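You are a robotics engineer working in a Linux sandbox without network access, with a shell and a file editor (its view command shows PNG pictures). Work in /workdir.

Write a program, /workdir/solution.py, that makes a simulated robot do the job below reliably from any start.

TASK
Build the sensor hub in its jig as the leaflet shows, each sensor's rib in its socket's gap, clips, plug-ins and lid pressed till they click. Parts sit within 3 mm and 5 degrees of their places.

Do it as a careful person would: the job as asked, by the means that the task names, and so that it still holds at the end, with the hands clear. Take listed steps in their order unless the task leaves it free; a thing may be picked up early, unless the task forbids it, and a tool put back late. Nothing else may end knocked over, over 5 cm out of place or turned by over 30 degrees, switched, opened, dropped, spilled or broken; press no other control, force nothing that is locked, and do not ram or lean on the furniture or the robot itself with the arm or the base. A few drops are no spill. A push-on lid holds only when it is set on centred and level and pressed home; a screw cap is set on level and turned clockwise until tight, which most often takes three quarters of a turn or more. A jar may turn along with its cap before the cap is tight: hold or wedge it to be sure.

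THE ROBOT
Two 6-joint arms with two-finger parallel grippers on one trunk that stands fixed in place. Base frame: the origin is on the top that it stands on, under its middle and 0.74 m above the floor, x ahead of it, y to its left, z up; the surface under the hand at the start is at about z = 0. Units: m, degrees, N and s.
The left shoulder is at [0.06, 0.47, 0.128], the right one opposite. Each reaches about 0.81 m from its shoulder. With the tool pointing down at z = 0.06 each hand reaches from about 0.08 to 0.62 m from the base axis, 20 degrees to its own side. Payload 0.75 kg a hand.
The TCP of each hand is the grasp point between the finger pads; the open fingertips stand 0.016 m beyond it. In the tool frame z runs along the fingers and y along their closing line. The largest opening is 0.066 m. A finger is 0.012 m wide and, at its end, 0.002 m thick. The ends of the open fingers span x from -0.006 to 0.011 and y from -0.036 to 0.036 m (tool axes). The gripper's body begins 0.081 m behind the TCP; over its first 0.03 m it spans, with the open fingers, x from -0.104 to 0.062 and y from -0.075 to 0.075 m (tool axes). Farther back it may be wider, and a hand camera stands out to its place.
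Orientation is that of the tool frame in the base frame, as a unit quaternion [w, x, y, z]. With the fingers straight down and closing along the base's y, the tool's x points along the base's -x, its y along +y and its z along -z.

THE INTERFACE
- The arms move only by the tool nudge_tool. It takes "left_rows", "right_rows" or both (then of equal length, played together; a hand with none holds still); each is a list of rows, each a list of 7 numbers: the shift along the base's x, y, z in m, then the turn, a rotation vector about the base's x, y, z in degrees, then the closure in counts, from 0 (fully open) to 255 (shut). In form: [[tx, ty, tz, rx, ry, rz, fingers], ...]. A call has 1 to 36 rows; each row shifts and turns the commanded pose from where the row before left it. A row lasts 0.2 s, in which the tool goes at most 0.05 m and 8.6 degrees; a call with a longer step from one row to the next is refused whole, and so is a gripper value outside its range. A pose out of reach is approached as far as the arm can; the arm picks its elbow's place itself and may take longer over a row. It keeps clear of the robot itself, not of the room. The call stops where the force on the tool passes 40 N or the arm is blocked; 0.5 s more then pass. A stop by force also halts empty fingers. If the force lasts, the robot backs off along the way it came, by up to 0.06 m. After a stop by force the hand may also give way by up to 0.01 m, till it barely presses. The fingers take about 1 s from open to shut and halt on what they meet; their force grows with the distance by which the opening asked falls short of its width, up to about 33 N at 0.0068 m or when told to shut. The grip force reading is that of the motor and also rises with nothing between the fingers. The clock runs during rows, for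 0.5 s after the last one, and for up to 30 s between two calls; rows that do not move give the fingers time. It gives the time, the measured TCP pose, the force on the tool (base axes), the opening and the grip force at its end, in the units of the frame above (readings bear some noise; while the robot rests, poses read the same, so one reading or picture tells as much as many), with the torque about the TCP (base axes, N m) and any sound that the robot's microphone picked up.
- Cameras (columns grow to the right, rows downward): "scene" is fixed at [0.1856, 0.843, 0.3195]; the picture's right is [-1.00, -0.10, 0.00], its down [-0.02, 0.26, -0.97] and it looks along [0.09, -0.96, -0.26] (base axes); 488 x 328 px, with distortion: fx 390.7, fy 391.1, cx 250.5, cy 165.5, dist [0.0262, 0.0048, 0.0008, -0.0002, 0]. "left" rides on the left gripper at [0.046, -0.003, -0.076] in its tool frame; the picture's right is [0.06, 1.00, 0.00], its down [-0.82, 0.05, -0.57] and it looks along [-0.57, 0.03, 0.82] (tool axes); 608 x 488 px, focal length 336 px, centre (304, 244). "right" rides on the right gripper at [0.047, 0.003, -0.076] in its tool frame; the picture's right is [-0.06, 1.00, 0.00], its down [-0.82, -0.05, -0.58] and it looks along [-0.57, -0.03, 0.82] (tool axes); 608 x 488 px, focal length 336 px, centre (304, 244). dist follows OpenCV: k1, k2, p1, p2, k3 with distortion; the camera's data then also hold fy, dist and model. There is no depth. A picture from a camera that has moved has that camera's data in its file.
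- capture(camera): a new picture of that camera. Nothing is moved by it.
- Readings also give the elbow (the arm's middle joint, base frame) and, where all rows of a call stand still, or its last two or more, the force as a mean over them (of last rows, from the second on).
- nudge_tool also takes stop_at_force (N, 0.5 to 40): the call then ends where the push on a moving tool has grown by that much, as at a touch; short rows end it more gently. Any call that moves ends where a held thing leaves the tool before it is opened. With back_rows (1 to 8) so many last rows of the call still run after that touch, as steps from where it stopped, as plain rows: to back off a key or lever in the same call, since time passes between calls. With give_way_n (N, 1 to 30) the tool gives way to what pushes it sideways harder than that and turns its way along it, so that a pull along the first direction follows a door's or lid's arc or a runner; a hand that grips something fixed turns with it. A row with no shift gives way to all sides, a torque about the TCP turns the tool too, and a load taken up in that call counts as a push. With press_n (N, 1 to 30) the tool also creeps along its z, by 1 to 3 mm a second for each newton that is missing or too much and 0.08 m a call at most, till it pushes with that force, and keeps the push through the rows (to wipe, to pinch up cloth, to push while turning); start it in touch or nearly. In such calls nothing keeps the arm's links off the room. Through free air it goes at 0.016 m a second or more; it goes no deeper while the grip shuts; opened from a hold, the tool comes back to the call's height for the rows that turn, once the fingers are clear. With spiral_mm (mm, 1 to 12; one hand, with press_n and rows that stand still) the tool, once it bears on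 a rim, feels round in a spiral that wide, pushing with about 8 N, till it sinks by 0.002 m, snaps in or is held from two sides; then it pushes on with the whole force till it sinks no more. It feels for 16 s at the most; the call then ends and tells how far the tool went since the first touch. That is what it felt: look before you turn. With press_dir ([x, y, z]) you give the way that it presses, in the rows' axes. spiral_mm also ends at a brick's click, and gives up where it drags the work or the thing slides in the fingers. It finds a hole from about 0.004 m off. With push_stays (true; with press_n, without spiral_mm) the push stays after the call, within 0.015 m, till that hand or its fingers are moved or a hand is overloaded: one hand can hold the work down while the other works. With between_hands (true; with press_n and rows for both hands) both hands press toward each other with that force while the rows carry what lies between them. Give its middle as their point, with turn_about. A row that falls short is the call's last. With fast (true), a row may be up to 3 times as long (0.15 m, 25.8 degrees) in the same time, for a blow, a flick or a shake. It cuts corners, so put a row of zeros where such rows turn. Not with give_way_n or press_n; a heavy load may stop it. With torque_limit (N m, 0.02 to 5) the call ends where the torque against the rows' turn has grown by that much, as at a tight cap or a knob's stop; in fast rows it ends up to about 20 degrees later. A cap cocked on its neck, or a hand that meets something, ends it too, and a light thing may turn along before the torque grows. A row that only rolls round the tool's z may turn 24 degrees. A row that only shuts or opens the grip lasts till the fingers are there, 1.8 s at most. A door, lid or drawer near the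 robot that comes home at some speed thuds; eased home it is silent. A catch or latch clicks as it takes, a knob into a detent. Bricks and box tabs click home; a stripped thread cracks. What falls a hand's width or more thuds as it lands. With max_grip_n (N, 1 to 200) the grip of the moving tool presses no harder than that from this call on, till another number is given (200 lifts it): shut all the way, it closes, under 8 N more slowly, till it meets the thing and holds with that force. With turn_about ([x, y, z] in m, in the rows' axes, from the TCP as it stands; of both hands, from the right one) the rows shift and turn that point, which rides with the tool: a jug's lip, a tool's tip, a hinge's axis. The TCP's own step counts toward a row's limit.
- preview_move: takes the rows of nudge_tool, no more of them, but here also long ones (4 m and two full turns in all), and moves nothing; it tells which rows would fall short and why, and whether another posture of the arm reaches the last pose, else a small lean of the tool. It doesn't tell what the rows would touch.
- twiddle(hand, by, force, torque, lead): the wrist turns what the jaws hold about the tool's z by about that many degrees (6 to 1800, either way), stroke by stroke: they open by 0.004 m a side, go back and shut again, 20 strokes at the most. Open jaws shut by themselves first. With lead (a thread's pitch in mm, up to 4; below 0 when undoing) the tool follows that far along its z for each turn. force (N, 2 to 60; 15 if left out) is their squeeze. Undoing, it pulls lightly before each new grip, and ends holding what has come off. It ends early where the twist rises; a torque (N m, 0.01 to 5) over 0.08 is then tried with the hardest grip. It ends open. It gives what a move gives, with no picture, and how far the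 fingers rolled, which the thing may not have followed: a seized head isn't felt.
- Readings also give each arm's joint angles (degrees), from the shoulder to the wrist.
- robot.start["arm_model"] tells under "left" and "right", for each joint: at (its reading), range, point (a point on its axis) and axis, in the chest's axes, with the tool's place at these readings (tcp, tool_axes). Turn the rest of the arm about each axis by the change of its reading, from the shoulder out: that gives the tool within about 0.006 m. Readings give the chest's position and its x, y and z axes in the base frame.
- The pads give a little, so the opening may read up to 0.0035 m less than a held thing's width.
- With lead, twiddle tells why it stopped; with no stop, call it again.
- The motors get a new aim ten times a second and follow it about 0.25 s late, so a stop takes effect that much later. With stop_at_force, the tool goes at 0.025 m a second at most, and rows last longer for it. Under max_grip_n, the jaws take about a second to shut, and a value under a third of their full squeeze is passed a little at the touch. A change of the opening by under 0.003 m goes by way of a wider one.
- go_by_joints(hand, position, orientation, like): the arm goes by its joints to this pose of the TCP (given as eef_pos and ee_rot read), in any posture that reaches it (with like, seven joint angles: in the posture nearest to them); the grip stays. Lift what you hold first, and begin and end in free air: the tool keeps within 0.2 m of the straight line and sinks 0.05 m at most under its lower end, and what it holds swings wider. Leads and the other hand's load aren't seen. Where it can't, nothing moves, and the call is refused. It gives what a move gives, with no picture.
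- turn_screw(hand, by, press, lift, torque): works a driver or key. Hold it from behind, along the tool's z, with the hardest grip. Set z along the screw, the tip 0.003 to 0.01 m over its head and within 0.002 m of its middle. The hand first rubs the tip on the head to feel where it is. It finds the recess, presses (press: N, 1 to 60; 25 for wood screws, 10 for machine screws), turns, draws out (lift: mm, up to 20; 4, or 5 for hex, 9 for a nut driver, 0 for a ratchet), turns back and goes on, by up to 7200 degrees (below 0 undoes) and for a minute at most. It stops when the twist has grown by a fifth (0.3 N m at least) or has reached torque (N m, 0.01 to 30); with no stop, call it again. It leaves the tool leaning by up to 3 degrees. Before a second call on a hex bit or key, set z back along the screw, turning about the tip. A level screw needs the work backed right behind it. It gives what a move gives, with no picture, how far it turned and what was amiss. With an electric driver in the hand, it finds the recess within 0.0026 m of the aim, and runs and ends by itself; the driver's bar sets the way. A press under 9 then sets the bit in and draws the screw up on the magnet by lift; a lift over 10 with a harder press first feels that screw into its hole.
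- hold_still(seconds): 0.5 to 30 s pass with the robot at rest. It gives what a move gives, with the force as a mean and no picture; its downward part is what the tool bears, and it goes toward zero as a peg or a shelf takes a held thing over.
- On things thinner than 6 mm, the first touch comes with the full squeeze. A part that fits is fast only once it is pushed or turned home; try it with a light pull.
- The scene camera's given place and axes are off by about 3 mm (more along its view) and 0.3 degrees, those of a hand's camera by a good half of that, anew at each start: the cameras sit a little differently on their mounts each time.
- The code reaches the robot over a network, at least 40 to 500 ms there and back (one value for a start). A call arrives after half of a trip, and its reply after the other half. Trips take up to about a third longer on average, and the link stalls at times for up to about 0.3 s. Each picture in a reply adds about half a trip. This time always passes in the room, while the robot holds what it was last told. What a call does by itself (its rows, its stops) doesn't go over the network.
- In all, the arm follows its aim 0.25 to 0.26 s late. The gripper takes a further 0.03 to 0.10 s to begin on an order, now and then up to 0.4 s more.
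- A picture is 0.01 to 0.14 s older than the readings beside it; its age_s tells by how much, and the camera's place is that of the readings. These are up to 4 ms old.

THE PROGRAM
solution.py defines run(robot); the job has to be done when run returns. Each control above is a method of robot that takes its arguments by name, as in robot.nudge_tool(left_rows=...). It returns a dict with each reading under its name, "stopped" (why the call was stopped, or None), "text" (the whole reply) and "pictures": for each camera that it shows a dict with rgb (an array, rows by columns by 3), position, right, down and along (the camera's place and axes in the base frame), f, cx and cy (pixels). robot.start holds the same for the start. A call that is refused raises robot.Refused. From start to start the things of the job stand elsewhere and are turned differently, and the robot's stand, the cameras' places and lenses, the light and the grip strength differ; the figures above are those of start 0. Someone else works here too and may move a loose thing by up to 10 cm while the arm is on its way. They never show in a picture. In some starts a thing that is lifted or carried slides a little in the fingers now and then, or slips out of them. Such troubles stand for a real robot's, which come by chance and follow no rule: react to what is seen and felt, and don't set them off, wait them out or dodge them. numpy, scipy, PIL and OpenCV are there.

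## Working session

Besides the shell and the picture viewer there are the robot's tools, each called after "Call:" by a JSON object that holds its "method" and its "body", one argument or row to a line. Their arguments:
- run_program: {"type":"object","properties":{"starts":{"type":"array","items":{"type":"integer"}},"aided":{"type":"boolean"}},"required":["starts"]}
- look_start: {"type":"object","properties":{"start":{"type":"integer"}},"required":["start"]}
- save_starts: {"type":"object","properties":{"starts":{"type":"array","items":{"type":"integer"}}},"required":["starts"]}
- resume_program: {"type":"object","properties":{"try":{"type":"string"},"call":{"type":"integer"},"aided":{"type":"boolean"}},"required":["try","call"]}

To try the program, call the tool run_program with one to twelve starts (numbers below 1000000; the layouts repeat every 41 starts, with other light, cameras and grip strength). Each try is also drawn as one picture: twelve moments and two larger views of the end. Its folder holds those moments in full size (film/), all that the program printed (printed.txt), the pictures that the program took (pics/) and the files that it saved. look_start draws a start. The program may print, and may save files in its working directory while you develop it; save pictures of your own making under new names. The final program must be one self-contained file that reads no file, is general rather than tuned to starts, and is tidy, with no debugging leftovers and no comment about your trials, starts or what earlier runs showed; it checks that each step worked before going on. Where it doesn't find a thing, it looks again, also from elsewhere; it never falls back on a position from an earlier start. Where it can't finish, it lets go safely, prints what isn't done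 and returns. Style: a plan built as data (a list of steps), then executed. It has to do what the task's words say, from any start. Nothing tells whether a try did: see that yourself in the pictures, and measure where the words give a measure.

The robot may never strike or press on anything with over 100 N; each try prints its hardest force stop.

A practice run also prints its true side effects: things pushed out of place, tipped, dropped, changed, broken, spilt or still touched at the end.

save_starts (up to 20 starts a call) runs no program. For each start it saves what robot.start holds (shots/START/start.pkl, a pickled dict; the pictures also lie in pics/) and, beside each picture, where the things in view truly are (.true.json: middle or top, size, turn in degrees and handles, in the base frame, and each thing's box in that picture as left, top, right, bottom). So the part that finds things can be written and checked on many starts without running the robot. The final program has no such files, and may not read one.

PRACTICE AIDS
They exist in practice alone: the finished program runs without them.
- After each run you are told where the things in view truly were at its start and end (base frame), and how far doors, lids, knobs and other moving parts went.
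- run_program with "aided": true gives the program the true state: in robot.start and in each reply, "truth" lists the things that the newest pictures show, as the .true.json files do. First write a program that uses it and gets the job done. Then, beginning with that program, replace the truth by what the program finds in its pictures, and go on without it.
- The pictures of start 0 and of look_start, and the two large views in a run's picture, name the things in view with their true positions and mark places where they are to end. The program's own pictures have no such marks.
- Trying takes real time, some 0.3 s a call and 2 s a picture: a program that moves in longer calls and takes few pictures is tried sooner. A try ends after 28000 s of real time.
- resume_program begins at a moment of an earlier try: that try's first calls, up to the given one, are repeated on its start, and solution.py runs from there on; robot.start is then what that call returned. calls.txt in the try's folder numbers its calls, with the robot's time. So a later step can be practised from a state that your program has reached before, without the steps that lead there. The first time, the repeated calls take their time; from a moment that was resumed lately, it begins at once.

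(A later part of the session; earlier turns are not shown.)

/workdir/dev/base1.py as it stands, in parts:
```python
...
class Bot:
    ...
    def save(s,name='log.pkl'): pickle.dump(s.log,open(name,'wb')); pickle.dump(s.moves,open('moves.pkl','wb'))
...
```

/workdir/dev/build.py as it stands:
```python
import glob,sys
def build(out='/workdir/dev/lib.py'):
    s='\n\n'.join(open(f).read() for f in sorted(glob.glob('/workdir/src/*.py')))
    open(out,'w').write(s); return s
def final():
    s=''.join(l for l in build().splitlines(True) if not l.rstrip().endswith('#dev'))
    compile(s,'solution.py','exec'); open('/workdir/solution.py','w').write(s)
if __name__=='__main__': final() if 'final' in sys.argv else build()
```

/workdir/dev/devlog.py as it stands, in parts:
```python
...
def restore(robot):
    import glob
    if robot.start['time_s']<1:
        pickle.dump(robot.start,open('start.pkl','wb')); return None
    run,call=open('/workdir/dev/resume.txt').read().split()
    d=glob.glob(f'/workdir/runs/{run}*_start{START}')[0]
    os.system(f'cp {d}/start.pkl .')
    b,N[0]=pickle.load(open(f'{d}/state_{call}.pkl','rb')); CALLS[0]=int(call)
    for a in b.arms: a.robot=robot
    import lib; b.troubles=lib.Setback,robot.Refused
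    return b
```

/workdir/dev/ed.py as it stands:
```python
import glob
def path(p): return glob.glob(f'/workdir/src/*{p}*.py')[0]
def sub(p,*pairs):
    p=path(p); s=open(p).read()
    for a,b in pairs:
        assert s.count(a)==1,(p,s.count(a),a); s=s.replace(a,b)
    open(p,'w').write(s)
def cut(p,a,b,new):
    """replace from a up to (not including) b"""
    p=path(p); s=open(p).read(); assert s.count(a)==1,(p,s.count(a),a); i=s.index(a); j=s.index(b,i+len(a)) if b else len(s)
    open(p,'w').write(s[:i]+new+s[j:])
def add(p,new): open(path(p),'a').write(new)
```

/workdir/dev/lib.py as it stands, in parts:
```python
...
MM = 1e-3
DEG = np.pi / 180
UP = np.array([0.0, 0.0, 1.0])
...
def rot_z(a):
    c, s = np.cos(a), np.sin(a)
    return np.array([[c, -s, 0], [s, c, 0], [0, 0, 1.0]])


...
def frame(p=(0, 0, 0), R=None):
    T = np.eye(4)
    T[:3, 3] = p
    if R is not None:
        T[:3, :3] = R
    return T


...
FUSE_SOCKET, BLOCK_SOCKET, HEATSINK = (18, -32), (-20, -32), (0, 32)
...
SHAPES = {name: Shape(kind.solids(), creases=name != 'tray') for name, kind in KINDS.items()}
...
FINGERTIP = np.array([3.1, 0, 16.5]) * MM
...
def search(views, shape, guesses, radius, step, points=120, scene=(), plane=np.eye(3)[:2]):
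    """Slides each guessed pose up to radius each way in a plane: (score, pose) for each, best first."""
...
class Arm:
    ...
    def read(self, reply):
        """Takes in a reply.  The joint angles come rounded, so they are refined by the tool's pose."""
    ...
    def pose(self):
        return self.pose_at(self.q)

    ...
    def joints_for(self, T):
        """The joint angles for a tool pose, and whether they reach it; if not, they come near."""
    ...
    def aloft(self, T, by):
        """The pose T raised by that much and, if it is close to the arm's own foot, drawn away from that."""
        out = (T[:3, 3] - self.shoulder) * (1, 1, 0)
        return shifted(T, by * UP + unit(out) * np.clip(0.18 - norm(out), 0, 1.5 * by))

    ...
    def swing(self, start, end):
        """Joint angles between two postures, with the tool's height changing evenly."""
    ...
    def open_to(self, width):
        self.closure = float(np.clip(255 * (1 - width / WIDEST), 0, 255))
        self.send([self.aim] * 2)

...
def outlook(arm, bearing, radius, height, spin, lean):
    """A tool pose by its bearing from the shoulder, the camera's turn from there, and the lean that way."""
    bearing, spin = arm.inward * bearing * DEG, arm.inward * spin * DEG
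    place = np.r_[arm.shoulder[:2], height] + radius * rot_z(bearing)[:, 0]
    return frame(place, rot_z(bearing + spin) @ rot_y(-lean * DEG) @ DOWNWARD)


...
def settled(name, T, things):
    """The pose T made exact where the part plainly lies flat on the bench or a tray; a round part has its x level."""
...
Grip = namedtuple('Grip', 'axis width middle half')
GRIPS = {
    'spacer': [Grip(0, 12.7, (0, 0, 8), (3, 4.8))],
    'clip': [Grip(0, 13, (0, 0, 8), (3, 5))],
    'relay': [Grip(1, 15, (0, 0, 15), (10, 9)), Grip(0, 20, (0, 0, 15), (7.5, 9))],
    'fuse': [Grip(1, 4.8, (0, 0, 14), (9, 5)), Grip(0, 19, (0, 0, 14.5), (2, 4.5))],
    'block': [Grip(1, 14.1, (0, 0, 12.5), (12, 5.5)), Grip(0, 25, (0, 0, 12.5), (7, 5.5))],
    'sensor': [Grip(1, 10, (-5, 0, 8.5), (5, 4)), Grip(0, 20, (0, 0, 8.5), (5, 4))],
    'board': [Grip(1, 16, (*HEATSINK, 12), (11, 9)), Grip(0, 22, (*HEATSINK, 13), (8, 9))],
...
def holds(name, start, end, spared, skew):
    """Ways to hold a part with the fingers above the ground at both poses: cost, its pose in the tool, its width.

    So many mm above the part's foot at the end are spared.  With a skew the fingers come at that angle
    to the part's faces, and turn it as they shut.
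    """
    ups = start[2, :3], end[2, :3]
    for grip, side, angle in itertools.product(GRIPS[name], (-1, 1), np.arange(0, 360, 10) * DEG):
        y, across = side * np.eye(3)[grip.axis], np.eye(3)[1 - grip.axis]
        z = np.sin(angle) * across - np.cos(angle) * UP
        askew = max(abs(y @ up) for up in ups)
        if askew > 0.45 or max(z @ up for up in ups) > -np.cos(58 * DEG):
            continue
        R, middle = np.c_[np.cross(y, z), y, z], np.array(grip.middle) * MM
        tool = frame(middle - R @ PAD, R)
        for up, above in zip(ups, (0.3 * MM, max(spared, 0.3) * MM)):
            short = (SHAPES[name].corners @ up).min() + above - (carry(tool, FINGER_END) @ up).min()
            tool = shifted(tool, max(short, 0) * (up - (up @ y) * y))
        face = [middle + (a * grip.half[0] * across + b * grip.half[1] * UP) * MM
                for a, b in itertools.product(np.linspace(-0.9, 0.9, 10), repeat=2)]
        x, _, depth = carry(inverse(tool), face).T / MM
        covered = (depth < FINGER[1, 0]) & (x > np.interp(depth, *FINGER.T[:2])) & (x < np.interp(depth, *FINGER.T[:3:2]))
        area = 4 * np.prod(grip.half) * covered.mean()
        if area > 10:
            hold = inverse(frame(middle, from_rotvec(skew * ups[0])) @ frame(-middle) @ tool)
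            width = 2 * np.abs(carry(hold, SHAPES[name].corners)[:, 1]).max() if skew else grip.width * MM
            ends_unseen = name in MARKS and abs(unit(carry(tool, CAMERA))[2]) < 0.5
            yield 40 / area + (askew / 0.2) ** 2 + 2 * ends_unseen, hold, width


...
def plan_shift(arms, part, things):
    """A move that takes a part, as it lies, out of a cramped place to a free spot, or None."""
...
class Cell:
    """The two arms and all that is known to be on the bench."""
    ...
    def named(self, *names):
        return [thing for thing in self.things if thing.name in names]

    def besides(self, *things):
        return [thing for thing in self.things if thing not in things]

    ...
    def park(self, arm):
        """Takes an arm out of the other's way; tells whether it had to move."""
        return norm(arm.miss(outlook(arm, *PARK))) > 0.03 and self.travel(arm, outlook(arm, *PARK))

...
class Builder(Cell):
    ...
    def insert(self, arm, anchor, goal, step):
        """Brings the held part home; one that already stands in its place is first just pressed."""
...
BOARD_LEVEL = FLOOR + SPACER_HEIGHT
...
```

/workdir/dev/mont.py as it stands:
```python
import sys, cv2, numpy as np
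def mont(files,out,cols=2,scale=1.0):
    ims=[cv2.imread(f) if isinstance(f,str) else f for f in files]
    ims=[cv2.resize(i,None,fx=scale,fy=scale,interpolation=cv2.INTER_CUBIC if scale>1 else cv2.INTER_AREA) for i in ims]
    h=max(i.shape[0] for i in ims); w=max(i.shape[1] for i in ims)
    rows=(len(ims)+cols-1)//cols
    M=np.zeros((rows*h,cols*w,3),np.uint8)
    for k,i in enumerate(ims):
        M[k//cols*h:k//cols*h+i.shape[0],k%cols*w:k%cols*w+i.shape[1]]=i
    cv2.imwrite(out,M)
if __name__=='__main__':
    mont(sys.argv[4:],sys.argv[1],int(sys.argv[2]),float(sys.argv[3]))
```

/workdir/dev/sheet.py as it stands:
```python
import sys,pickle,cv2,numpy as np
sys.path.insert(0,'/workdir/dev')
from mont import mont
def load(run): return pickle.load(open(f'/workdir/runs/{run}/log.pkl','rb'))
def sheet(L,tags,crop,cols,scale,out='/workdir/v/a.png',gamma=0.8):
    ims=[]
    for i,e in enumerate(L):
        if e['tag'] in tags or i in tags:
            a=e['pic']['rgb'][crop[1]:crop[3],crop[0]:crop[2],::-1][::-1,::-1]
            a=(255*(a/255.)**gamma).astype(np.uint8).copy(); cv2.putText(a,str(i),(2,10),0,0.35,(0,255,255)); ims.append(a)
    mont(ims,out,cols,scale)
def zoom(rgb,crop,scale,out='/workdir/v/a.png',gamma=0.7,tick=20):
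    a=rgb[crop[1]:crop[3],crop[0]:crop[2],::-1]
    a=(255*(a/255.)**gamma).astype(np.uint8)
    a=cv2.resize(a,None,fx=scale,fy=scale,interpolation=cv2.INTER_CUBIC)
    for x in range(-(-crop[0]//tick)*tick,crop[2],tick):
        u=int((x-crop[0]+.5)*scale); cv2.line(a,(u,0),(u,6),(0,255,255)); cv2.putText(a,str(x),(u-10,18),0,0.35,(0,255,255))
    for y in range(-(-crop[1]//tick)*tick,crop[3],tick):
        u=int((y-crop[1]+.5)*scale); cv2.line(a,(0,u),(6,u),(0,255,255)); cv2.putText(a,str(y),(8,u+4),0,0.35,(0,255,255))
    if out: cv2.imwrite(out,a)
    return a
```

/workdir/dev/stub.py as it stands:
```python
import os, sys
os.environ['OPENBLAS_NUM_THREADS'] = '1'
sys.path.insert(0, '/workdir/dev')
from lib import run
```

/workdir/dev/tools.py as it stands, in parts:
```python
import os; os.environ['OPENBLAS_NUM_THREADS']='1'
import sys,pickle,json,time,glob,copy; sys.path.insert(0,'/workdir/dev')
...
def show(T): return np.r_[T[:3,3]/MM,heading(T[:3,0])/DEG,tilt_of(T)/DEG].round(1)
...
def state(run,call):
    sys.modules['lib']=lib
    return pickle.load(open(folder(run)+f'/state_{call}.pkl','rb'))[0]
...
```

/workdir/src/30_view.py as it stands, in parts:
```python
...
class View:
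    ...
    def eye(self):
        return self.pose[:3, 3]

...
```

View /workdir/v/a.png

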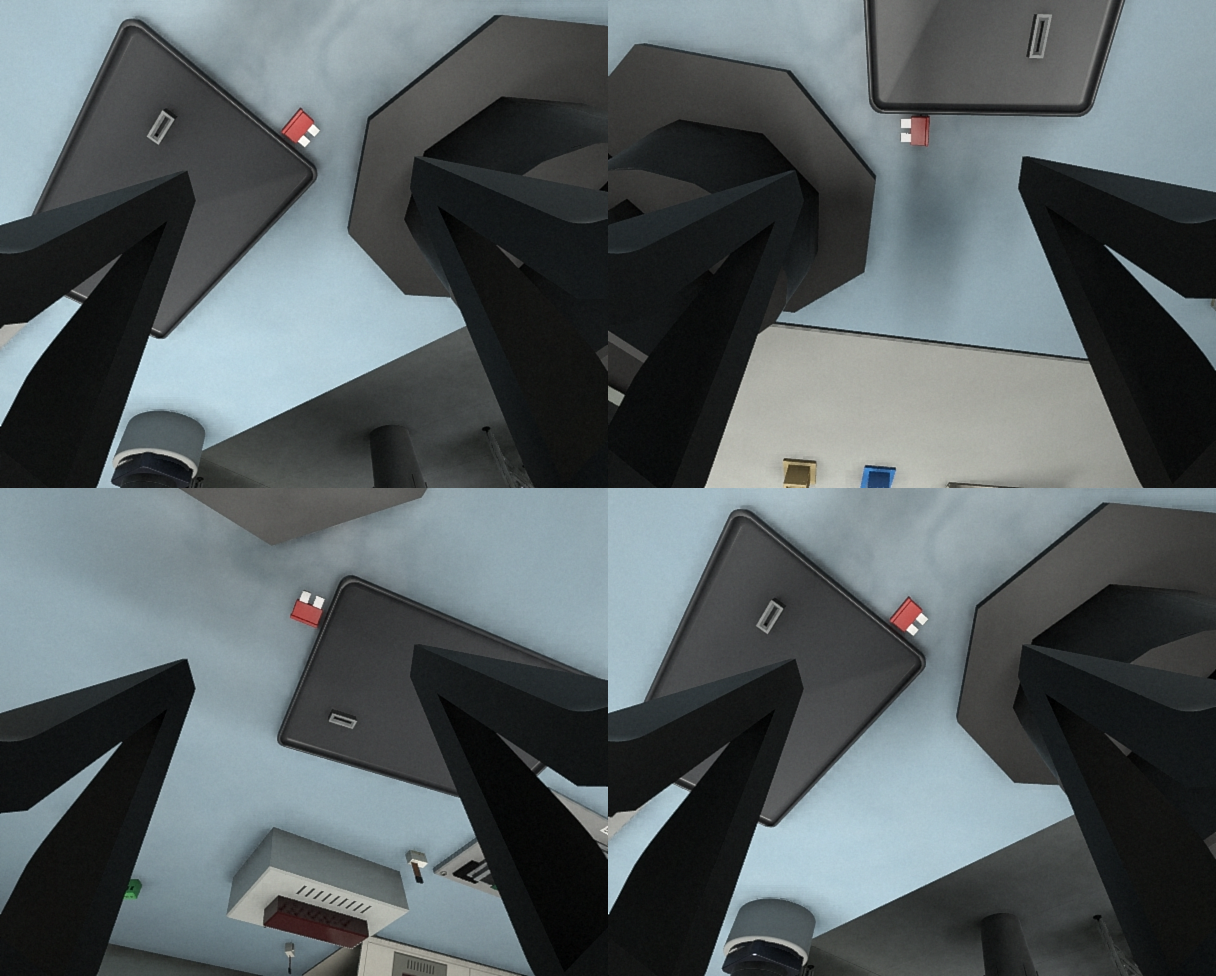

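```bash
cd /workdir && ls -d runs/*_start{0,41,82,123,164} 2>/dev/null; cat runs/014_start41/printed.txt | tail; grep -n "fuse" runs/014_start41/log.txt | tail -20 | cut -c1-220; tail -3 runs/014_start41/states.txt; python3 - <<'E'
import glob,re
done={}
for d in sorted(glob.glob('/workdir/runs/*')):
    s=int(d.split('start')[-1])
    try: t=open(d+'/printed.txt').read()
    except: continue
    if 'hub is built' in t: done.setdefault(s%41,[]).append(d[-12:].split('/')[-1])
print([k for k in range(41) if k not in done])
E
```

```text
runs/002_start0
runs/005_start0
runs/008_start41
runs/014_start41
not done Step(part='spacer', on='jig', at=(-56, 36, 14.1), entry=24, clicks=False)
110:  spot [ 180. -389.    0.] 5 {'spacer': 0.55, 'fuse': 0.78, 'sensor': 0.4}
122 293.6 Step(part='spacer', on='jig', at=(-56, 36, 14.1), entry=24, clicks=False)
159 353.4 Step(part='spacer', on='jig', at=(-56, 36, 14.1), entry=24, clicks=False)
256 494.2 end
[0, 4, 7]
```

```bash
cd /workdir && python3 - <<'E'
from PIL import Image
import glob,json,numpy as np
P=np.array([0.051,0.396,0.013])
out=[]
for f in sorted(glob.glob('runs/022_start209/pics/*_left.json')):
    c=json.load(open(f))
    d=P-np.array(c['position']); z=d@c['along']
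    if z>0:
        u,v=304+336*(d@c['right'])/z,244+336*(d@c['down'])/z
        if 0<u<608 and 0<v<488: out.append((f,round(u),round(v),round(z,2)))
print([(o[0][-13:-10],)+o[1:] for o in out])
W=Image.new('RGB',(1216,976))
for k,n in enumerate(['277','282','284','286']): W.paste(Image.open(f'runs/022_start209/pics/{n}_left.png'),(608*(k%2),488*(k//2)))
W.save('v/a.png')
E
```

```text
[('017', 14, 311, np.float64(0.4)), ('048', 130, 244, np.float64(0.32)), ('282', 188, 193, np.float64(0.24)), ('286', 436, 171, np.float64(0.23)), ('363', 28, 325, np.float64(0.41)), ('387', 138, 264, np.float64(0.32)), ('438', 158, 393, np.float64(0.44)), ('448', 148, 471, np.float64(0.4)), ('455', 4, 283, np.float64(0.32)), ('462', 293, 327, np.float64(0.36)), ('465', 151, 13, np.float64(0.24)), ('467', 125, 93, np.float64(0.26))]
```

View /workdir/v/a.png

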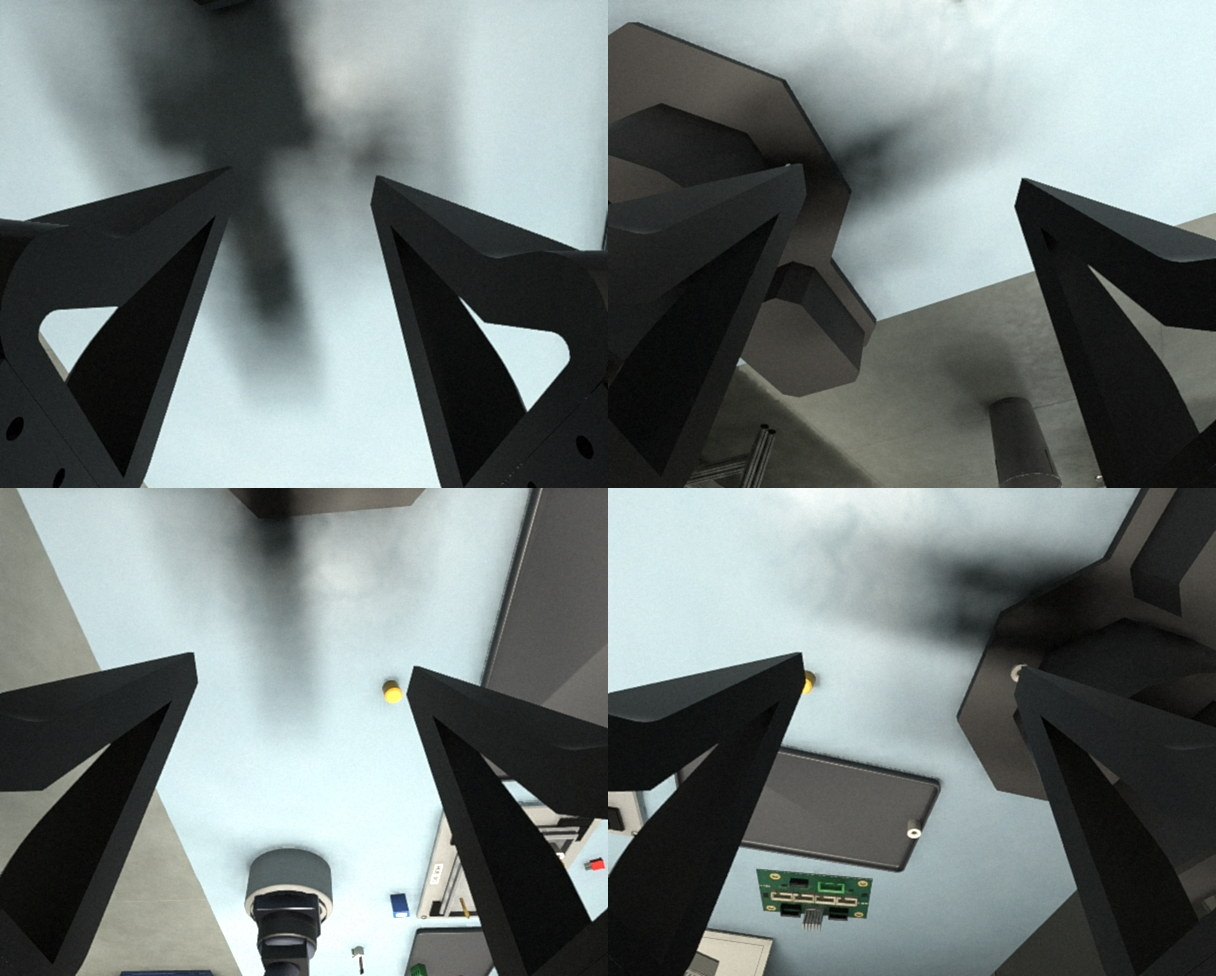

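```bash
cd /workdir; grep -n "SETBACK" runs/019_start86/log.txt | head -3; grep -h "preview" runs/0{19,20,21}_*/log.txt | sed 's/.*preview [0-9]* //' | sed 's/[0-9.]\+/N/g' | sort | uniq -c | sort -rn | head -12
cat > solution.py <<'E'
import os, sys
os.environ['OPENBLAS_NUM_THREADS'] = '1'
sys.path.insert(0, '/workdir/dev')
from lib import *
def run(robot):
    c=Cell(robot); arm=c.arms[0]; f=open('out.txt','w')
    for a in c.arms: c.park(a)
    arm.open_to(0.02)
    for bearing in (0,45,95):
      for spin in (0,180,90,45):
        for lean in (-15,-30,-40,-50,-60,-75):
            rs=np.arange(0.16,0.055,-0.004)
            Ts=[outlook(arm,bearing,r,0.009,0,lean)@frame(R=rot_z(spin*DEG))@frame(-FINGERTIP) for r in rs]
            qs=[arm.joints_for(T) for T in Ts]
            q0=arm.joints_for(arm.aloft(Ts[0],0.1))[0]
            pre=arm.swing(arm.q,q0)[::-4][::-1]
            rows=arm.rows(pre+[q for q,_ in qs],split=False)
            try: t=robot.preview_move(left_rows=rows)['text']
            except robot.Refused as e: t=str(e)
            m=re.search(r'fall short: \D*(\d+)',t)
            r=rs[max(int(m[1])-1-len(pre),0)] if m else 0
            print(bearing,spin,lean,all(k for _,k in qs),'first short r=%.3f'%r,'|',t[-260:].replace('\n',' '),file=f,flush=True)
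E
```

```text
332:SETBACK the spacer is not where it was
913:SETBACK the clip will not go in
1128:SETBACK the clip will not go in
   3659 every row is in reach
    723  row N, N, N, N, N (row N: the arm would meet the other arm; short by N m and N degrees; no clear posture re
    562  row N (row N: the arm would meet the robot's body; short by N m and N degrees; no clear posture reaches the las
    337  row N, N, N, N, N, N (row N: the arm would meet the other arm; short by N m and N degrees; no clear posture r
    255  row N, N, N, N (row N: the arm would meet the other arm; short by N m and N degrees; no clear posture reache
    203  row N, N, N, N, N, N (row N: the arm would meet the other arm; short by N m and N degrees; no clear posture 
    187  row N, N, N, N, N, N (row N: the arm would meet the other arm; short by N m and N degrees; another posture
    143  row N, N (row N: the arm would meet the robot's body; short by N m and N degrees; no clear posture reaches the
    127  row N, N, N, N, N, N (row N: the arm would meet the other arm; short by N m and N degrees; another posture o
    126  row N, N, N, N, N, N, N, N (row N: the arm would meet the other arm; short by N m and N degrees; another po
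    126  row N, N, N, N, N (row N: the arm would meet the other arm; short by N m and N degrees; no clear posture rea
    117  row N, N, N, N, N, N, N (row N: the arm would meet the other arm; short by N m and N degrees; another postu
```

Call:
{"method": "run_program", "body": {
  "starts": [209],
  "aided": true
}}

```text
start 209: the program ran to its end; ended at 30 s after 75 calls; force stops 0; side effects: none; picture: runs/023_start209/film.png
truly, at the start (base frame, m): hub board middle [0.396, 0.291, 0.012], turned -83.0 degrees; white spacer middle [0.231, 0.37, 0.011], turned 65.0 degrees; white spacer middle [0.331, 0.192, 0.007], turned -128.0 degrees; white spacer middle [0.36, 0.081, 0.007], turned -120.0 degrees; yellow board clip middle [0.102, 0.25, 0.007], turned -82.0 degrees; yellow board clip middle [0.418, 0.063, 0.007], turned -84.0 degrees; yellow board clip middle [0.396, 0.134, 0.007], turned 103.0 degrees; yellow board clip middle [0.352, 0.123, 0.007], turned -113.0 degrees; flex sensor middle [0.324, -0.236, 0.018], turned 158.0 degrees; flex sensor middle [0.373, -0.196, 0.018], turned 39.0 degrees; flex sensor middle [0.085, -0.219, 0.018], turned -121.0 degrees; flex sensor middle [0.434, -0.077, 0.018], turned -27.0 degrees; blue relay middle [0.372, 0.171, 0.012], turned -58.0 degrees; blue relay middle [0.136, -0.063, 0.012], turned 8.0 degrees; green terminal block middle [0.187, -0.283, 0.014], turned 63.0 degrees; red fuse middle [0.357, 0.0, 0.002], turned 119.0 degrees
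truly, at the end (base frame, m): hub board middle [0.396, 0.291, 0.012], turned -83.0 degrees; white spacer middle [0.231, 0.37, 0.011], turned 65.0 degrees; white spacer middle [0.331, 0.192, 0.007], turned -128.0 degrees; white spacer middle [0.36, 0.081, 0.007], turned -120.0 degrees; yellow board clip middle [0.102, 0.25, 0.007], turned -82.0 degrees; yellow board clip middle [0.418, 0.063, 0.007], turned -84.0 degrees; yellow board clip middle [0.396, 0.134, 0.007], turned 103.0 degrees; yellow board clip middle [0.352, 0.123, 0.007], turned -113.0 degrees; flex sensor middle [0.324, -0.236, 0.018], turned 158.0 degrees; flex sensor middle [0.373, -0.196, 0.018], turned 39.0 degrees; flex sensor middle [0.085, -0.219, 0.018], turned -121.0 degrees; flex sensor middle [0.434, -0.077, 0.018], turned -27.0 degrees; blue relay middle [0.372, 0.171, 0.012], turned -58.0 degrees; blue relay middle [0.136, -0.063, 0.012], turned 8.0 degrees; green terminal block middle [0.187, -0.283, 0.014], turned 63.0 degrees; red fuse middle [0.357, 0.0, 0.002], turned 119.0 degrees
```

```bash
cd /workdir && d=$(ls -d runs/*_start209 | tail -1); echo $d; cut -d'|' -f1 $d/out.txt | paste - - - - - - | sed 's/first short //g'; head -6 $d/out.txt
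```

```text
runs/023_start209
0 0 -15 False r=0.112 	0 0 -30 True r=0.104 	0 0 -40 True r=0.100 	0 0 -50 True r=0.096 	0 0 -60 True r=0.088 	0 0 -75 True r=0.076 
0 180 -15 False r=0.120 	0 180 -30 False r=0.108 	0 180 -40 False r=0.104 	0 180 -50 False r=0.100 	0 180 -60 False r=0.096 	0 180 -75 False r=0.088 
0 90 -15 False r=0.124 	0 90 -30 True r=0.112 	0 90 -40 True r=0.108 	0 90 -50 True r=0.104 	0 90 -60 True r=0.100 	0 90 -75 True r=0.092 
0 45 -15 False r=0.124 	0 45 -30 True r=0.108 	0 45 -40 True r=0.104 	0 45 -50 True r=0.100 	0 45 -60 True r=0.100 	0 45 -75 True r=0.092 
45 0 -15 False r=0.116 	45 0 -30 True r=0.108 	45 0 -40 True r=0.104 	45 0 -50 True r=0.100 	45 0 -60 True r=0.096 	45 0 -75 True r=0.080 
45 180 -15 False r=0.120 	45 180 -30 False r=0.112 	45 180 -40 False r=0.104 	45 180 -50 False r=0.104 	45 180 -60 False r=0.100 	45 180 -75 False r=0.092 
45 90 -15 False r=0.128 	45 90 -30 True r=0.120 	45 90 -40 True r=0.116 	45 90 -50 True r=0.112 	45 90 -60 True r=0.108 	45 90 -75 True r=0.100 
45 45 -15 False r=0.132 	45 45 -30 True r=0.116 	45 45 -40 True r=0.112 	45 45 -50 True r=0.112 	45 45 -60 True r=0.108 	45 45 -75 True r=0.100 
95 0 -15 False r=0.112 	95 0 -30 True r=0.104 	95 0 -40 True r=0.100 	95 0 -50 True r=0.096 	95 0 -60 True r=0.088 	95 0 -75 True r=0.072 
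95 180 -15 False r=0.124 	95 180 -30 False r=0.108 	95 180 -40 False r=0.108 	95 180 -50 False r=0.104 	95 180 -60 False r=0.096 	95 180 -75 False r=0.088 
95 90 -15 False r=0.124 	95 90 -30 True r=0.112 	95 90 -40 True r=0.108 	95 90 -50 True r=0.108 	95 90 -60 True r=0.104 	95 90 -75 True r=0.096 
95 45 -15 False r=0.128 	95 45 -30 True r=0.112 	95 45 -40 True r=0.108 	95 45 -50 True r=0.104 	95 45 -60 True r=0.104 	95 45 -75 True r=0.096 
0 0 -15 False first short r=0.112 | left hand would fall short: row 15, 16, 17, 18, 19, 20, 21, 22, 23, 24, 25, 26, 27, 28, 29 (row 15: the arm would meet the robot's body; short by 0.005 m and 0.0 degrees; no clear posture reaches the last pose from here)
0 0 -30 True first short r=0.104 | left hand would fall short: row 17, 18, 19, 20, 21, 22, 23, 24, 25, 26, 27, 28, 29 (row 17: the arm would meet the robot's body; short by 0.003 m and 0.0 degrees; no clear posture reaches the last pose from here)
0 0 -40 True first short r=0.100 | left hand would fall short: row 18, 19, 20, 21, 22, 23, 24, 25, 26, 27, 28, 29 (row 18: the arm would meet the robot's body; short by 0.003 m and 0.0 degrees; no clear posture reaches the last pose from here)
0 0 -50 True first short r=0.096 | left hand would fall short: row 19, 20, 21, 22, 23, 24, 25, 26, 27, 28, 29 (row 19: the arm would meet the robot's body; short by 0.003 m and 0.0 degrees; no clear posture reaches the last pose from here)
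0 0 -60 True first short r=0.088 | left hand would fall short: row 21, 22, 23, 24, 25, 26, 27, 28, 29 (row 21: the arm would meet the robot's body; short by 0.006 m and 0.0 degrees; no clear posture reaches the last pose from here)
0 0 -75 True first short r=0.076 | ft hand would fall short: row 24, 25, 26, 27, 28, 29 (row 24: the arm would meet the robot's body; short by 0.004 m and 0.0 degrees; no clear posture reaches the last pose from here; it does with the tool turned by [0.0, 15.0, 0.0] degrees about the base axes)
```

```bash
cd /workdir/dev; python3 - <<'E'
from ed import *
sub('65',
("""    'spacer': [Grip(0, 12.7, (0, 0, 8), (3, 4.8))],
    'clip': [Grip(0, 13, (0, 0, 8), (3, 5))],
    'relay': [Grip(1, 15, (0, 0, 15), (10, 9)), Grip(0, 20, (0, 0, 15), (7.5, 9))],
    'fuse': [Grip(1, 4.8, (0, 0, 14), (9, 5)), Grip(0, 19, (0, 0, 14.5), (2, 4.5))],
    'block': [Grip(1, 14.1, (0, 0, 12.5), (12, 5.5)), Grip(0, 25, (0, 0, 12.5), (7, 5.5))],
""","""    'spacer': [Grip(0, 12.7, (0, 0, 8), (3, 4.8)), Grip(2, 13.1, (0, 0, 6.5), (3, 3))],
    'clip': [Grip(0, 13, (0, 0, 8), (3, 5)), Grip(2, 14.7, (0, 0, 7.3), (3, 3))],
    'relay': [Grip(1, 15, (0, 0, 15), (10, 9)), Grip(0, 20, (0, 0, 15), (7.5, 9)), Grip(2, 24, (0, 0, 12), (10, 7.5))],
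    'fuse': [Grip(1, 4.8, (0, 0, 14), (9, 5)), Grip(0, 19, (0, 0, 14.5), (2, 4.5)), Grip(2, 19, (0, 0, 9.5), (4, 1.5))],
    'block': [Grip(1, 14.1, (0, 0, 12.5), (12, 5.5)), Grip(0, 25, (0, 0, 12.5), (7, 5.5)), Grip(2, 19.2, (0, 0, 9.6), (12, 2))],
"""),
("""        y, across = side * np.eye(3)[grip.axis], np.eye(3)[1 - grip.axis]
        z = np.sin(angle) * across - np.cos(angle) * UP
""","""        y, (across, along) = side * np.eye(3)[grip.axis], np.delete(np.eye(3), grip.axis, 0)
        z = np.sin(angle) * across - np.cos(angle) * along
"""),
("b * grip.half[1] * UP) * MM","b * grip.half[1] * along) * MM"))
E
python3 build.py; cat > t.py <<'E'
from tools import *
b=state('014_start41',122)
print([(t.name,show(t.pose)) for t in b.things if t.name in('fuse','tray')])
for a in b.arms:
    a.allows=lambda *x:True; a.tried=[]
for t in b.things: t.shape=SHAPES[t.name]
f=b.named('fuse')[0]; jig=b.named('jig')[0]; bo=b.named('board')[0]; bo.pose=jig.pose@frame((0,0,BOARD_LEVEL*MM))
f.pose=settled('fuse',f.pose,b.things)
goal=bo.pose@frame(np.array([*FUSE_SOCKET,1.6])*MM)
for fn in (plan_move,plan_detour):
    t=time.time(); m=fn(b.arms,'fuse',f.pose,goal,b.besides(f),9.5)
    print(fn.__name__,time.time()-t, m and (m.cost,m.arm.side,m.width,m.start.gap,m.hold.round(3),show(m.start.tool),show(m.end.tool)))
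m=plan_shift(b.arms,f,b.besides(f)); print(m and (m.cost,m.width,m.hold.round(3)))
E
python3 t.py
```

```text
[('tray', array([255.3, 293. ,   0. ,  95.9,   0. ])), ('tray', array([ 201.5, -261.8,   -0.3,   98.1,    0. ])), ('fuse', array([ 169.5, -395.2,    1.8,   97.4,   88. ]))]
plan_move 0.04132652282714844 None
plan_detour 1.7663249969482422 (np.float64(14.411398789307501), 'right', 0.019, np.float64(0.0035), array([[-0.94,  0.34,  0.  ,  0.  ],
       [ 0.  ,  0.  , -1.  ,  0.01],
       [-0.34, -0.94,  0.  ,  0.02],
       [ 0.  ,  0.  ,  0.  ,  1.  ]]), array([ 177.5, -387.1,   16.4,  -83.3,  159.9]), array([ 461. , -497. ,   16.4,  179.3,  159.9]))
(np.float64(5.216856131645954), 0.019, array([[ 0.94, -0.34,  0.  ,  0.  ],
       [ 0.  ,  0.  , -1.  ,  0.01],
       [ 0.34,  0.94,  0.  ,  0.02],
       [ 0.  ,  0.  ,  0.  ,  1.  ]]))
```

```bash
cd /workdir && grep -n "Grip(2" src/65_grasps.py | cut -c1-60 && python3 dev/build.py && cp dev/stub.py solution.py; ls runs | tail -3
```

```text
6:    'spacer': [Grip(0, 12.7, (0, 0, 8), (3, 4.8)), Grip(2,
7:    'clip': [Grip(0, 13, (0, 0, 8), (3, 5)), Grip(2, 14.7,
8:    'relay': [Grip(1, 15, (0, 0, 15), (10, 9)), Grip(0, 20
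9:    'fuse': [Grip(1, 4.8, (0, 0, 14), (9, 5)), Grip(0, 19,
10:    'block': [Grip(1, 14.1, (0, 0, 12.5), (12, 5.5)), Gri
022_start210
022_start211
023_start209
```

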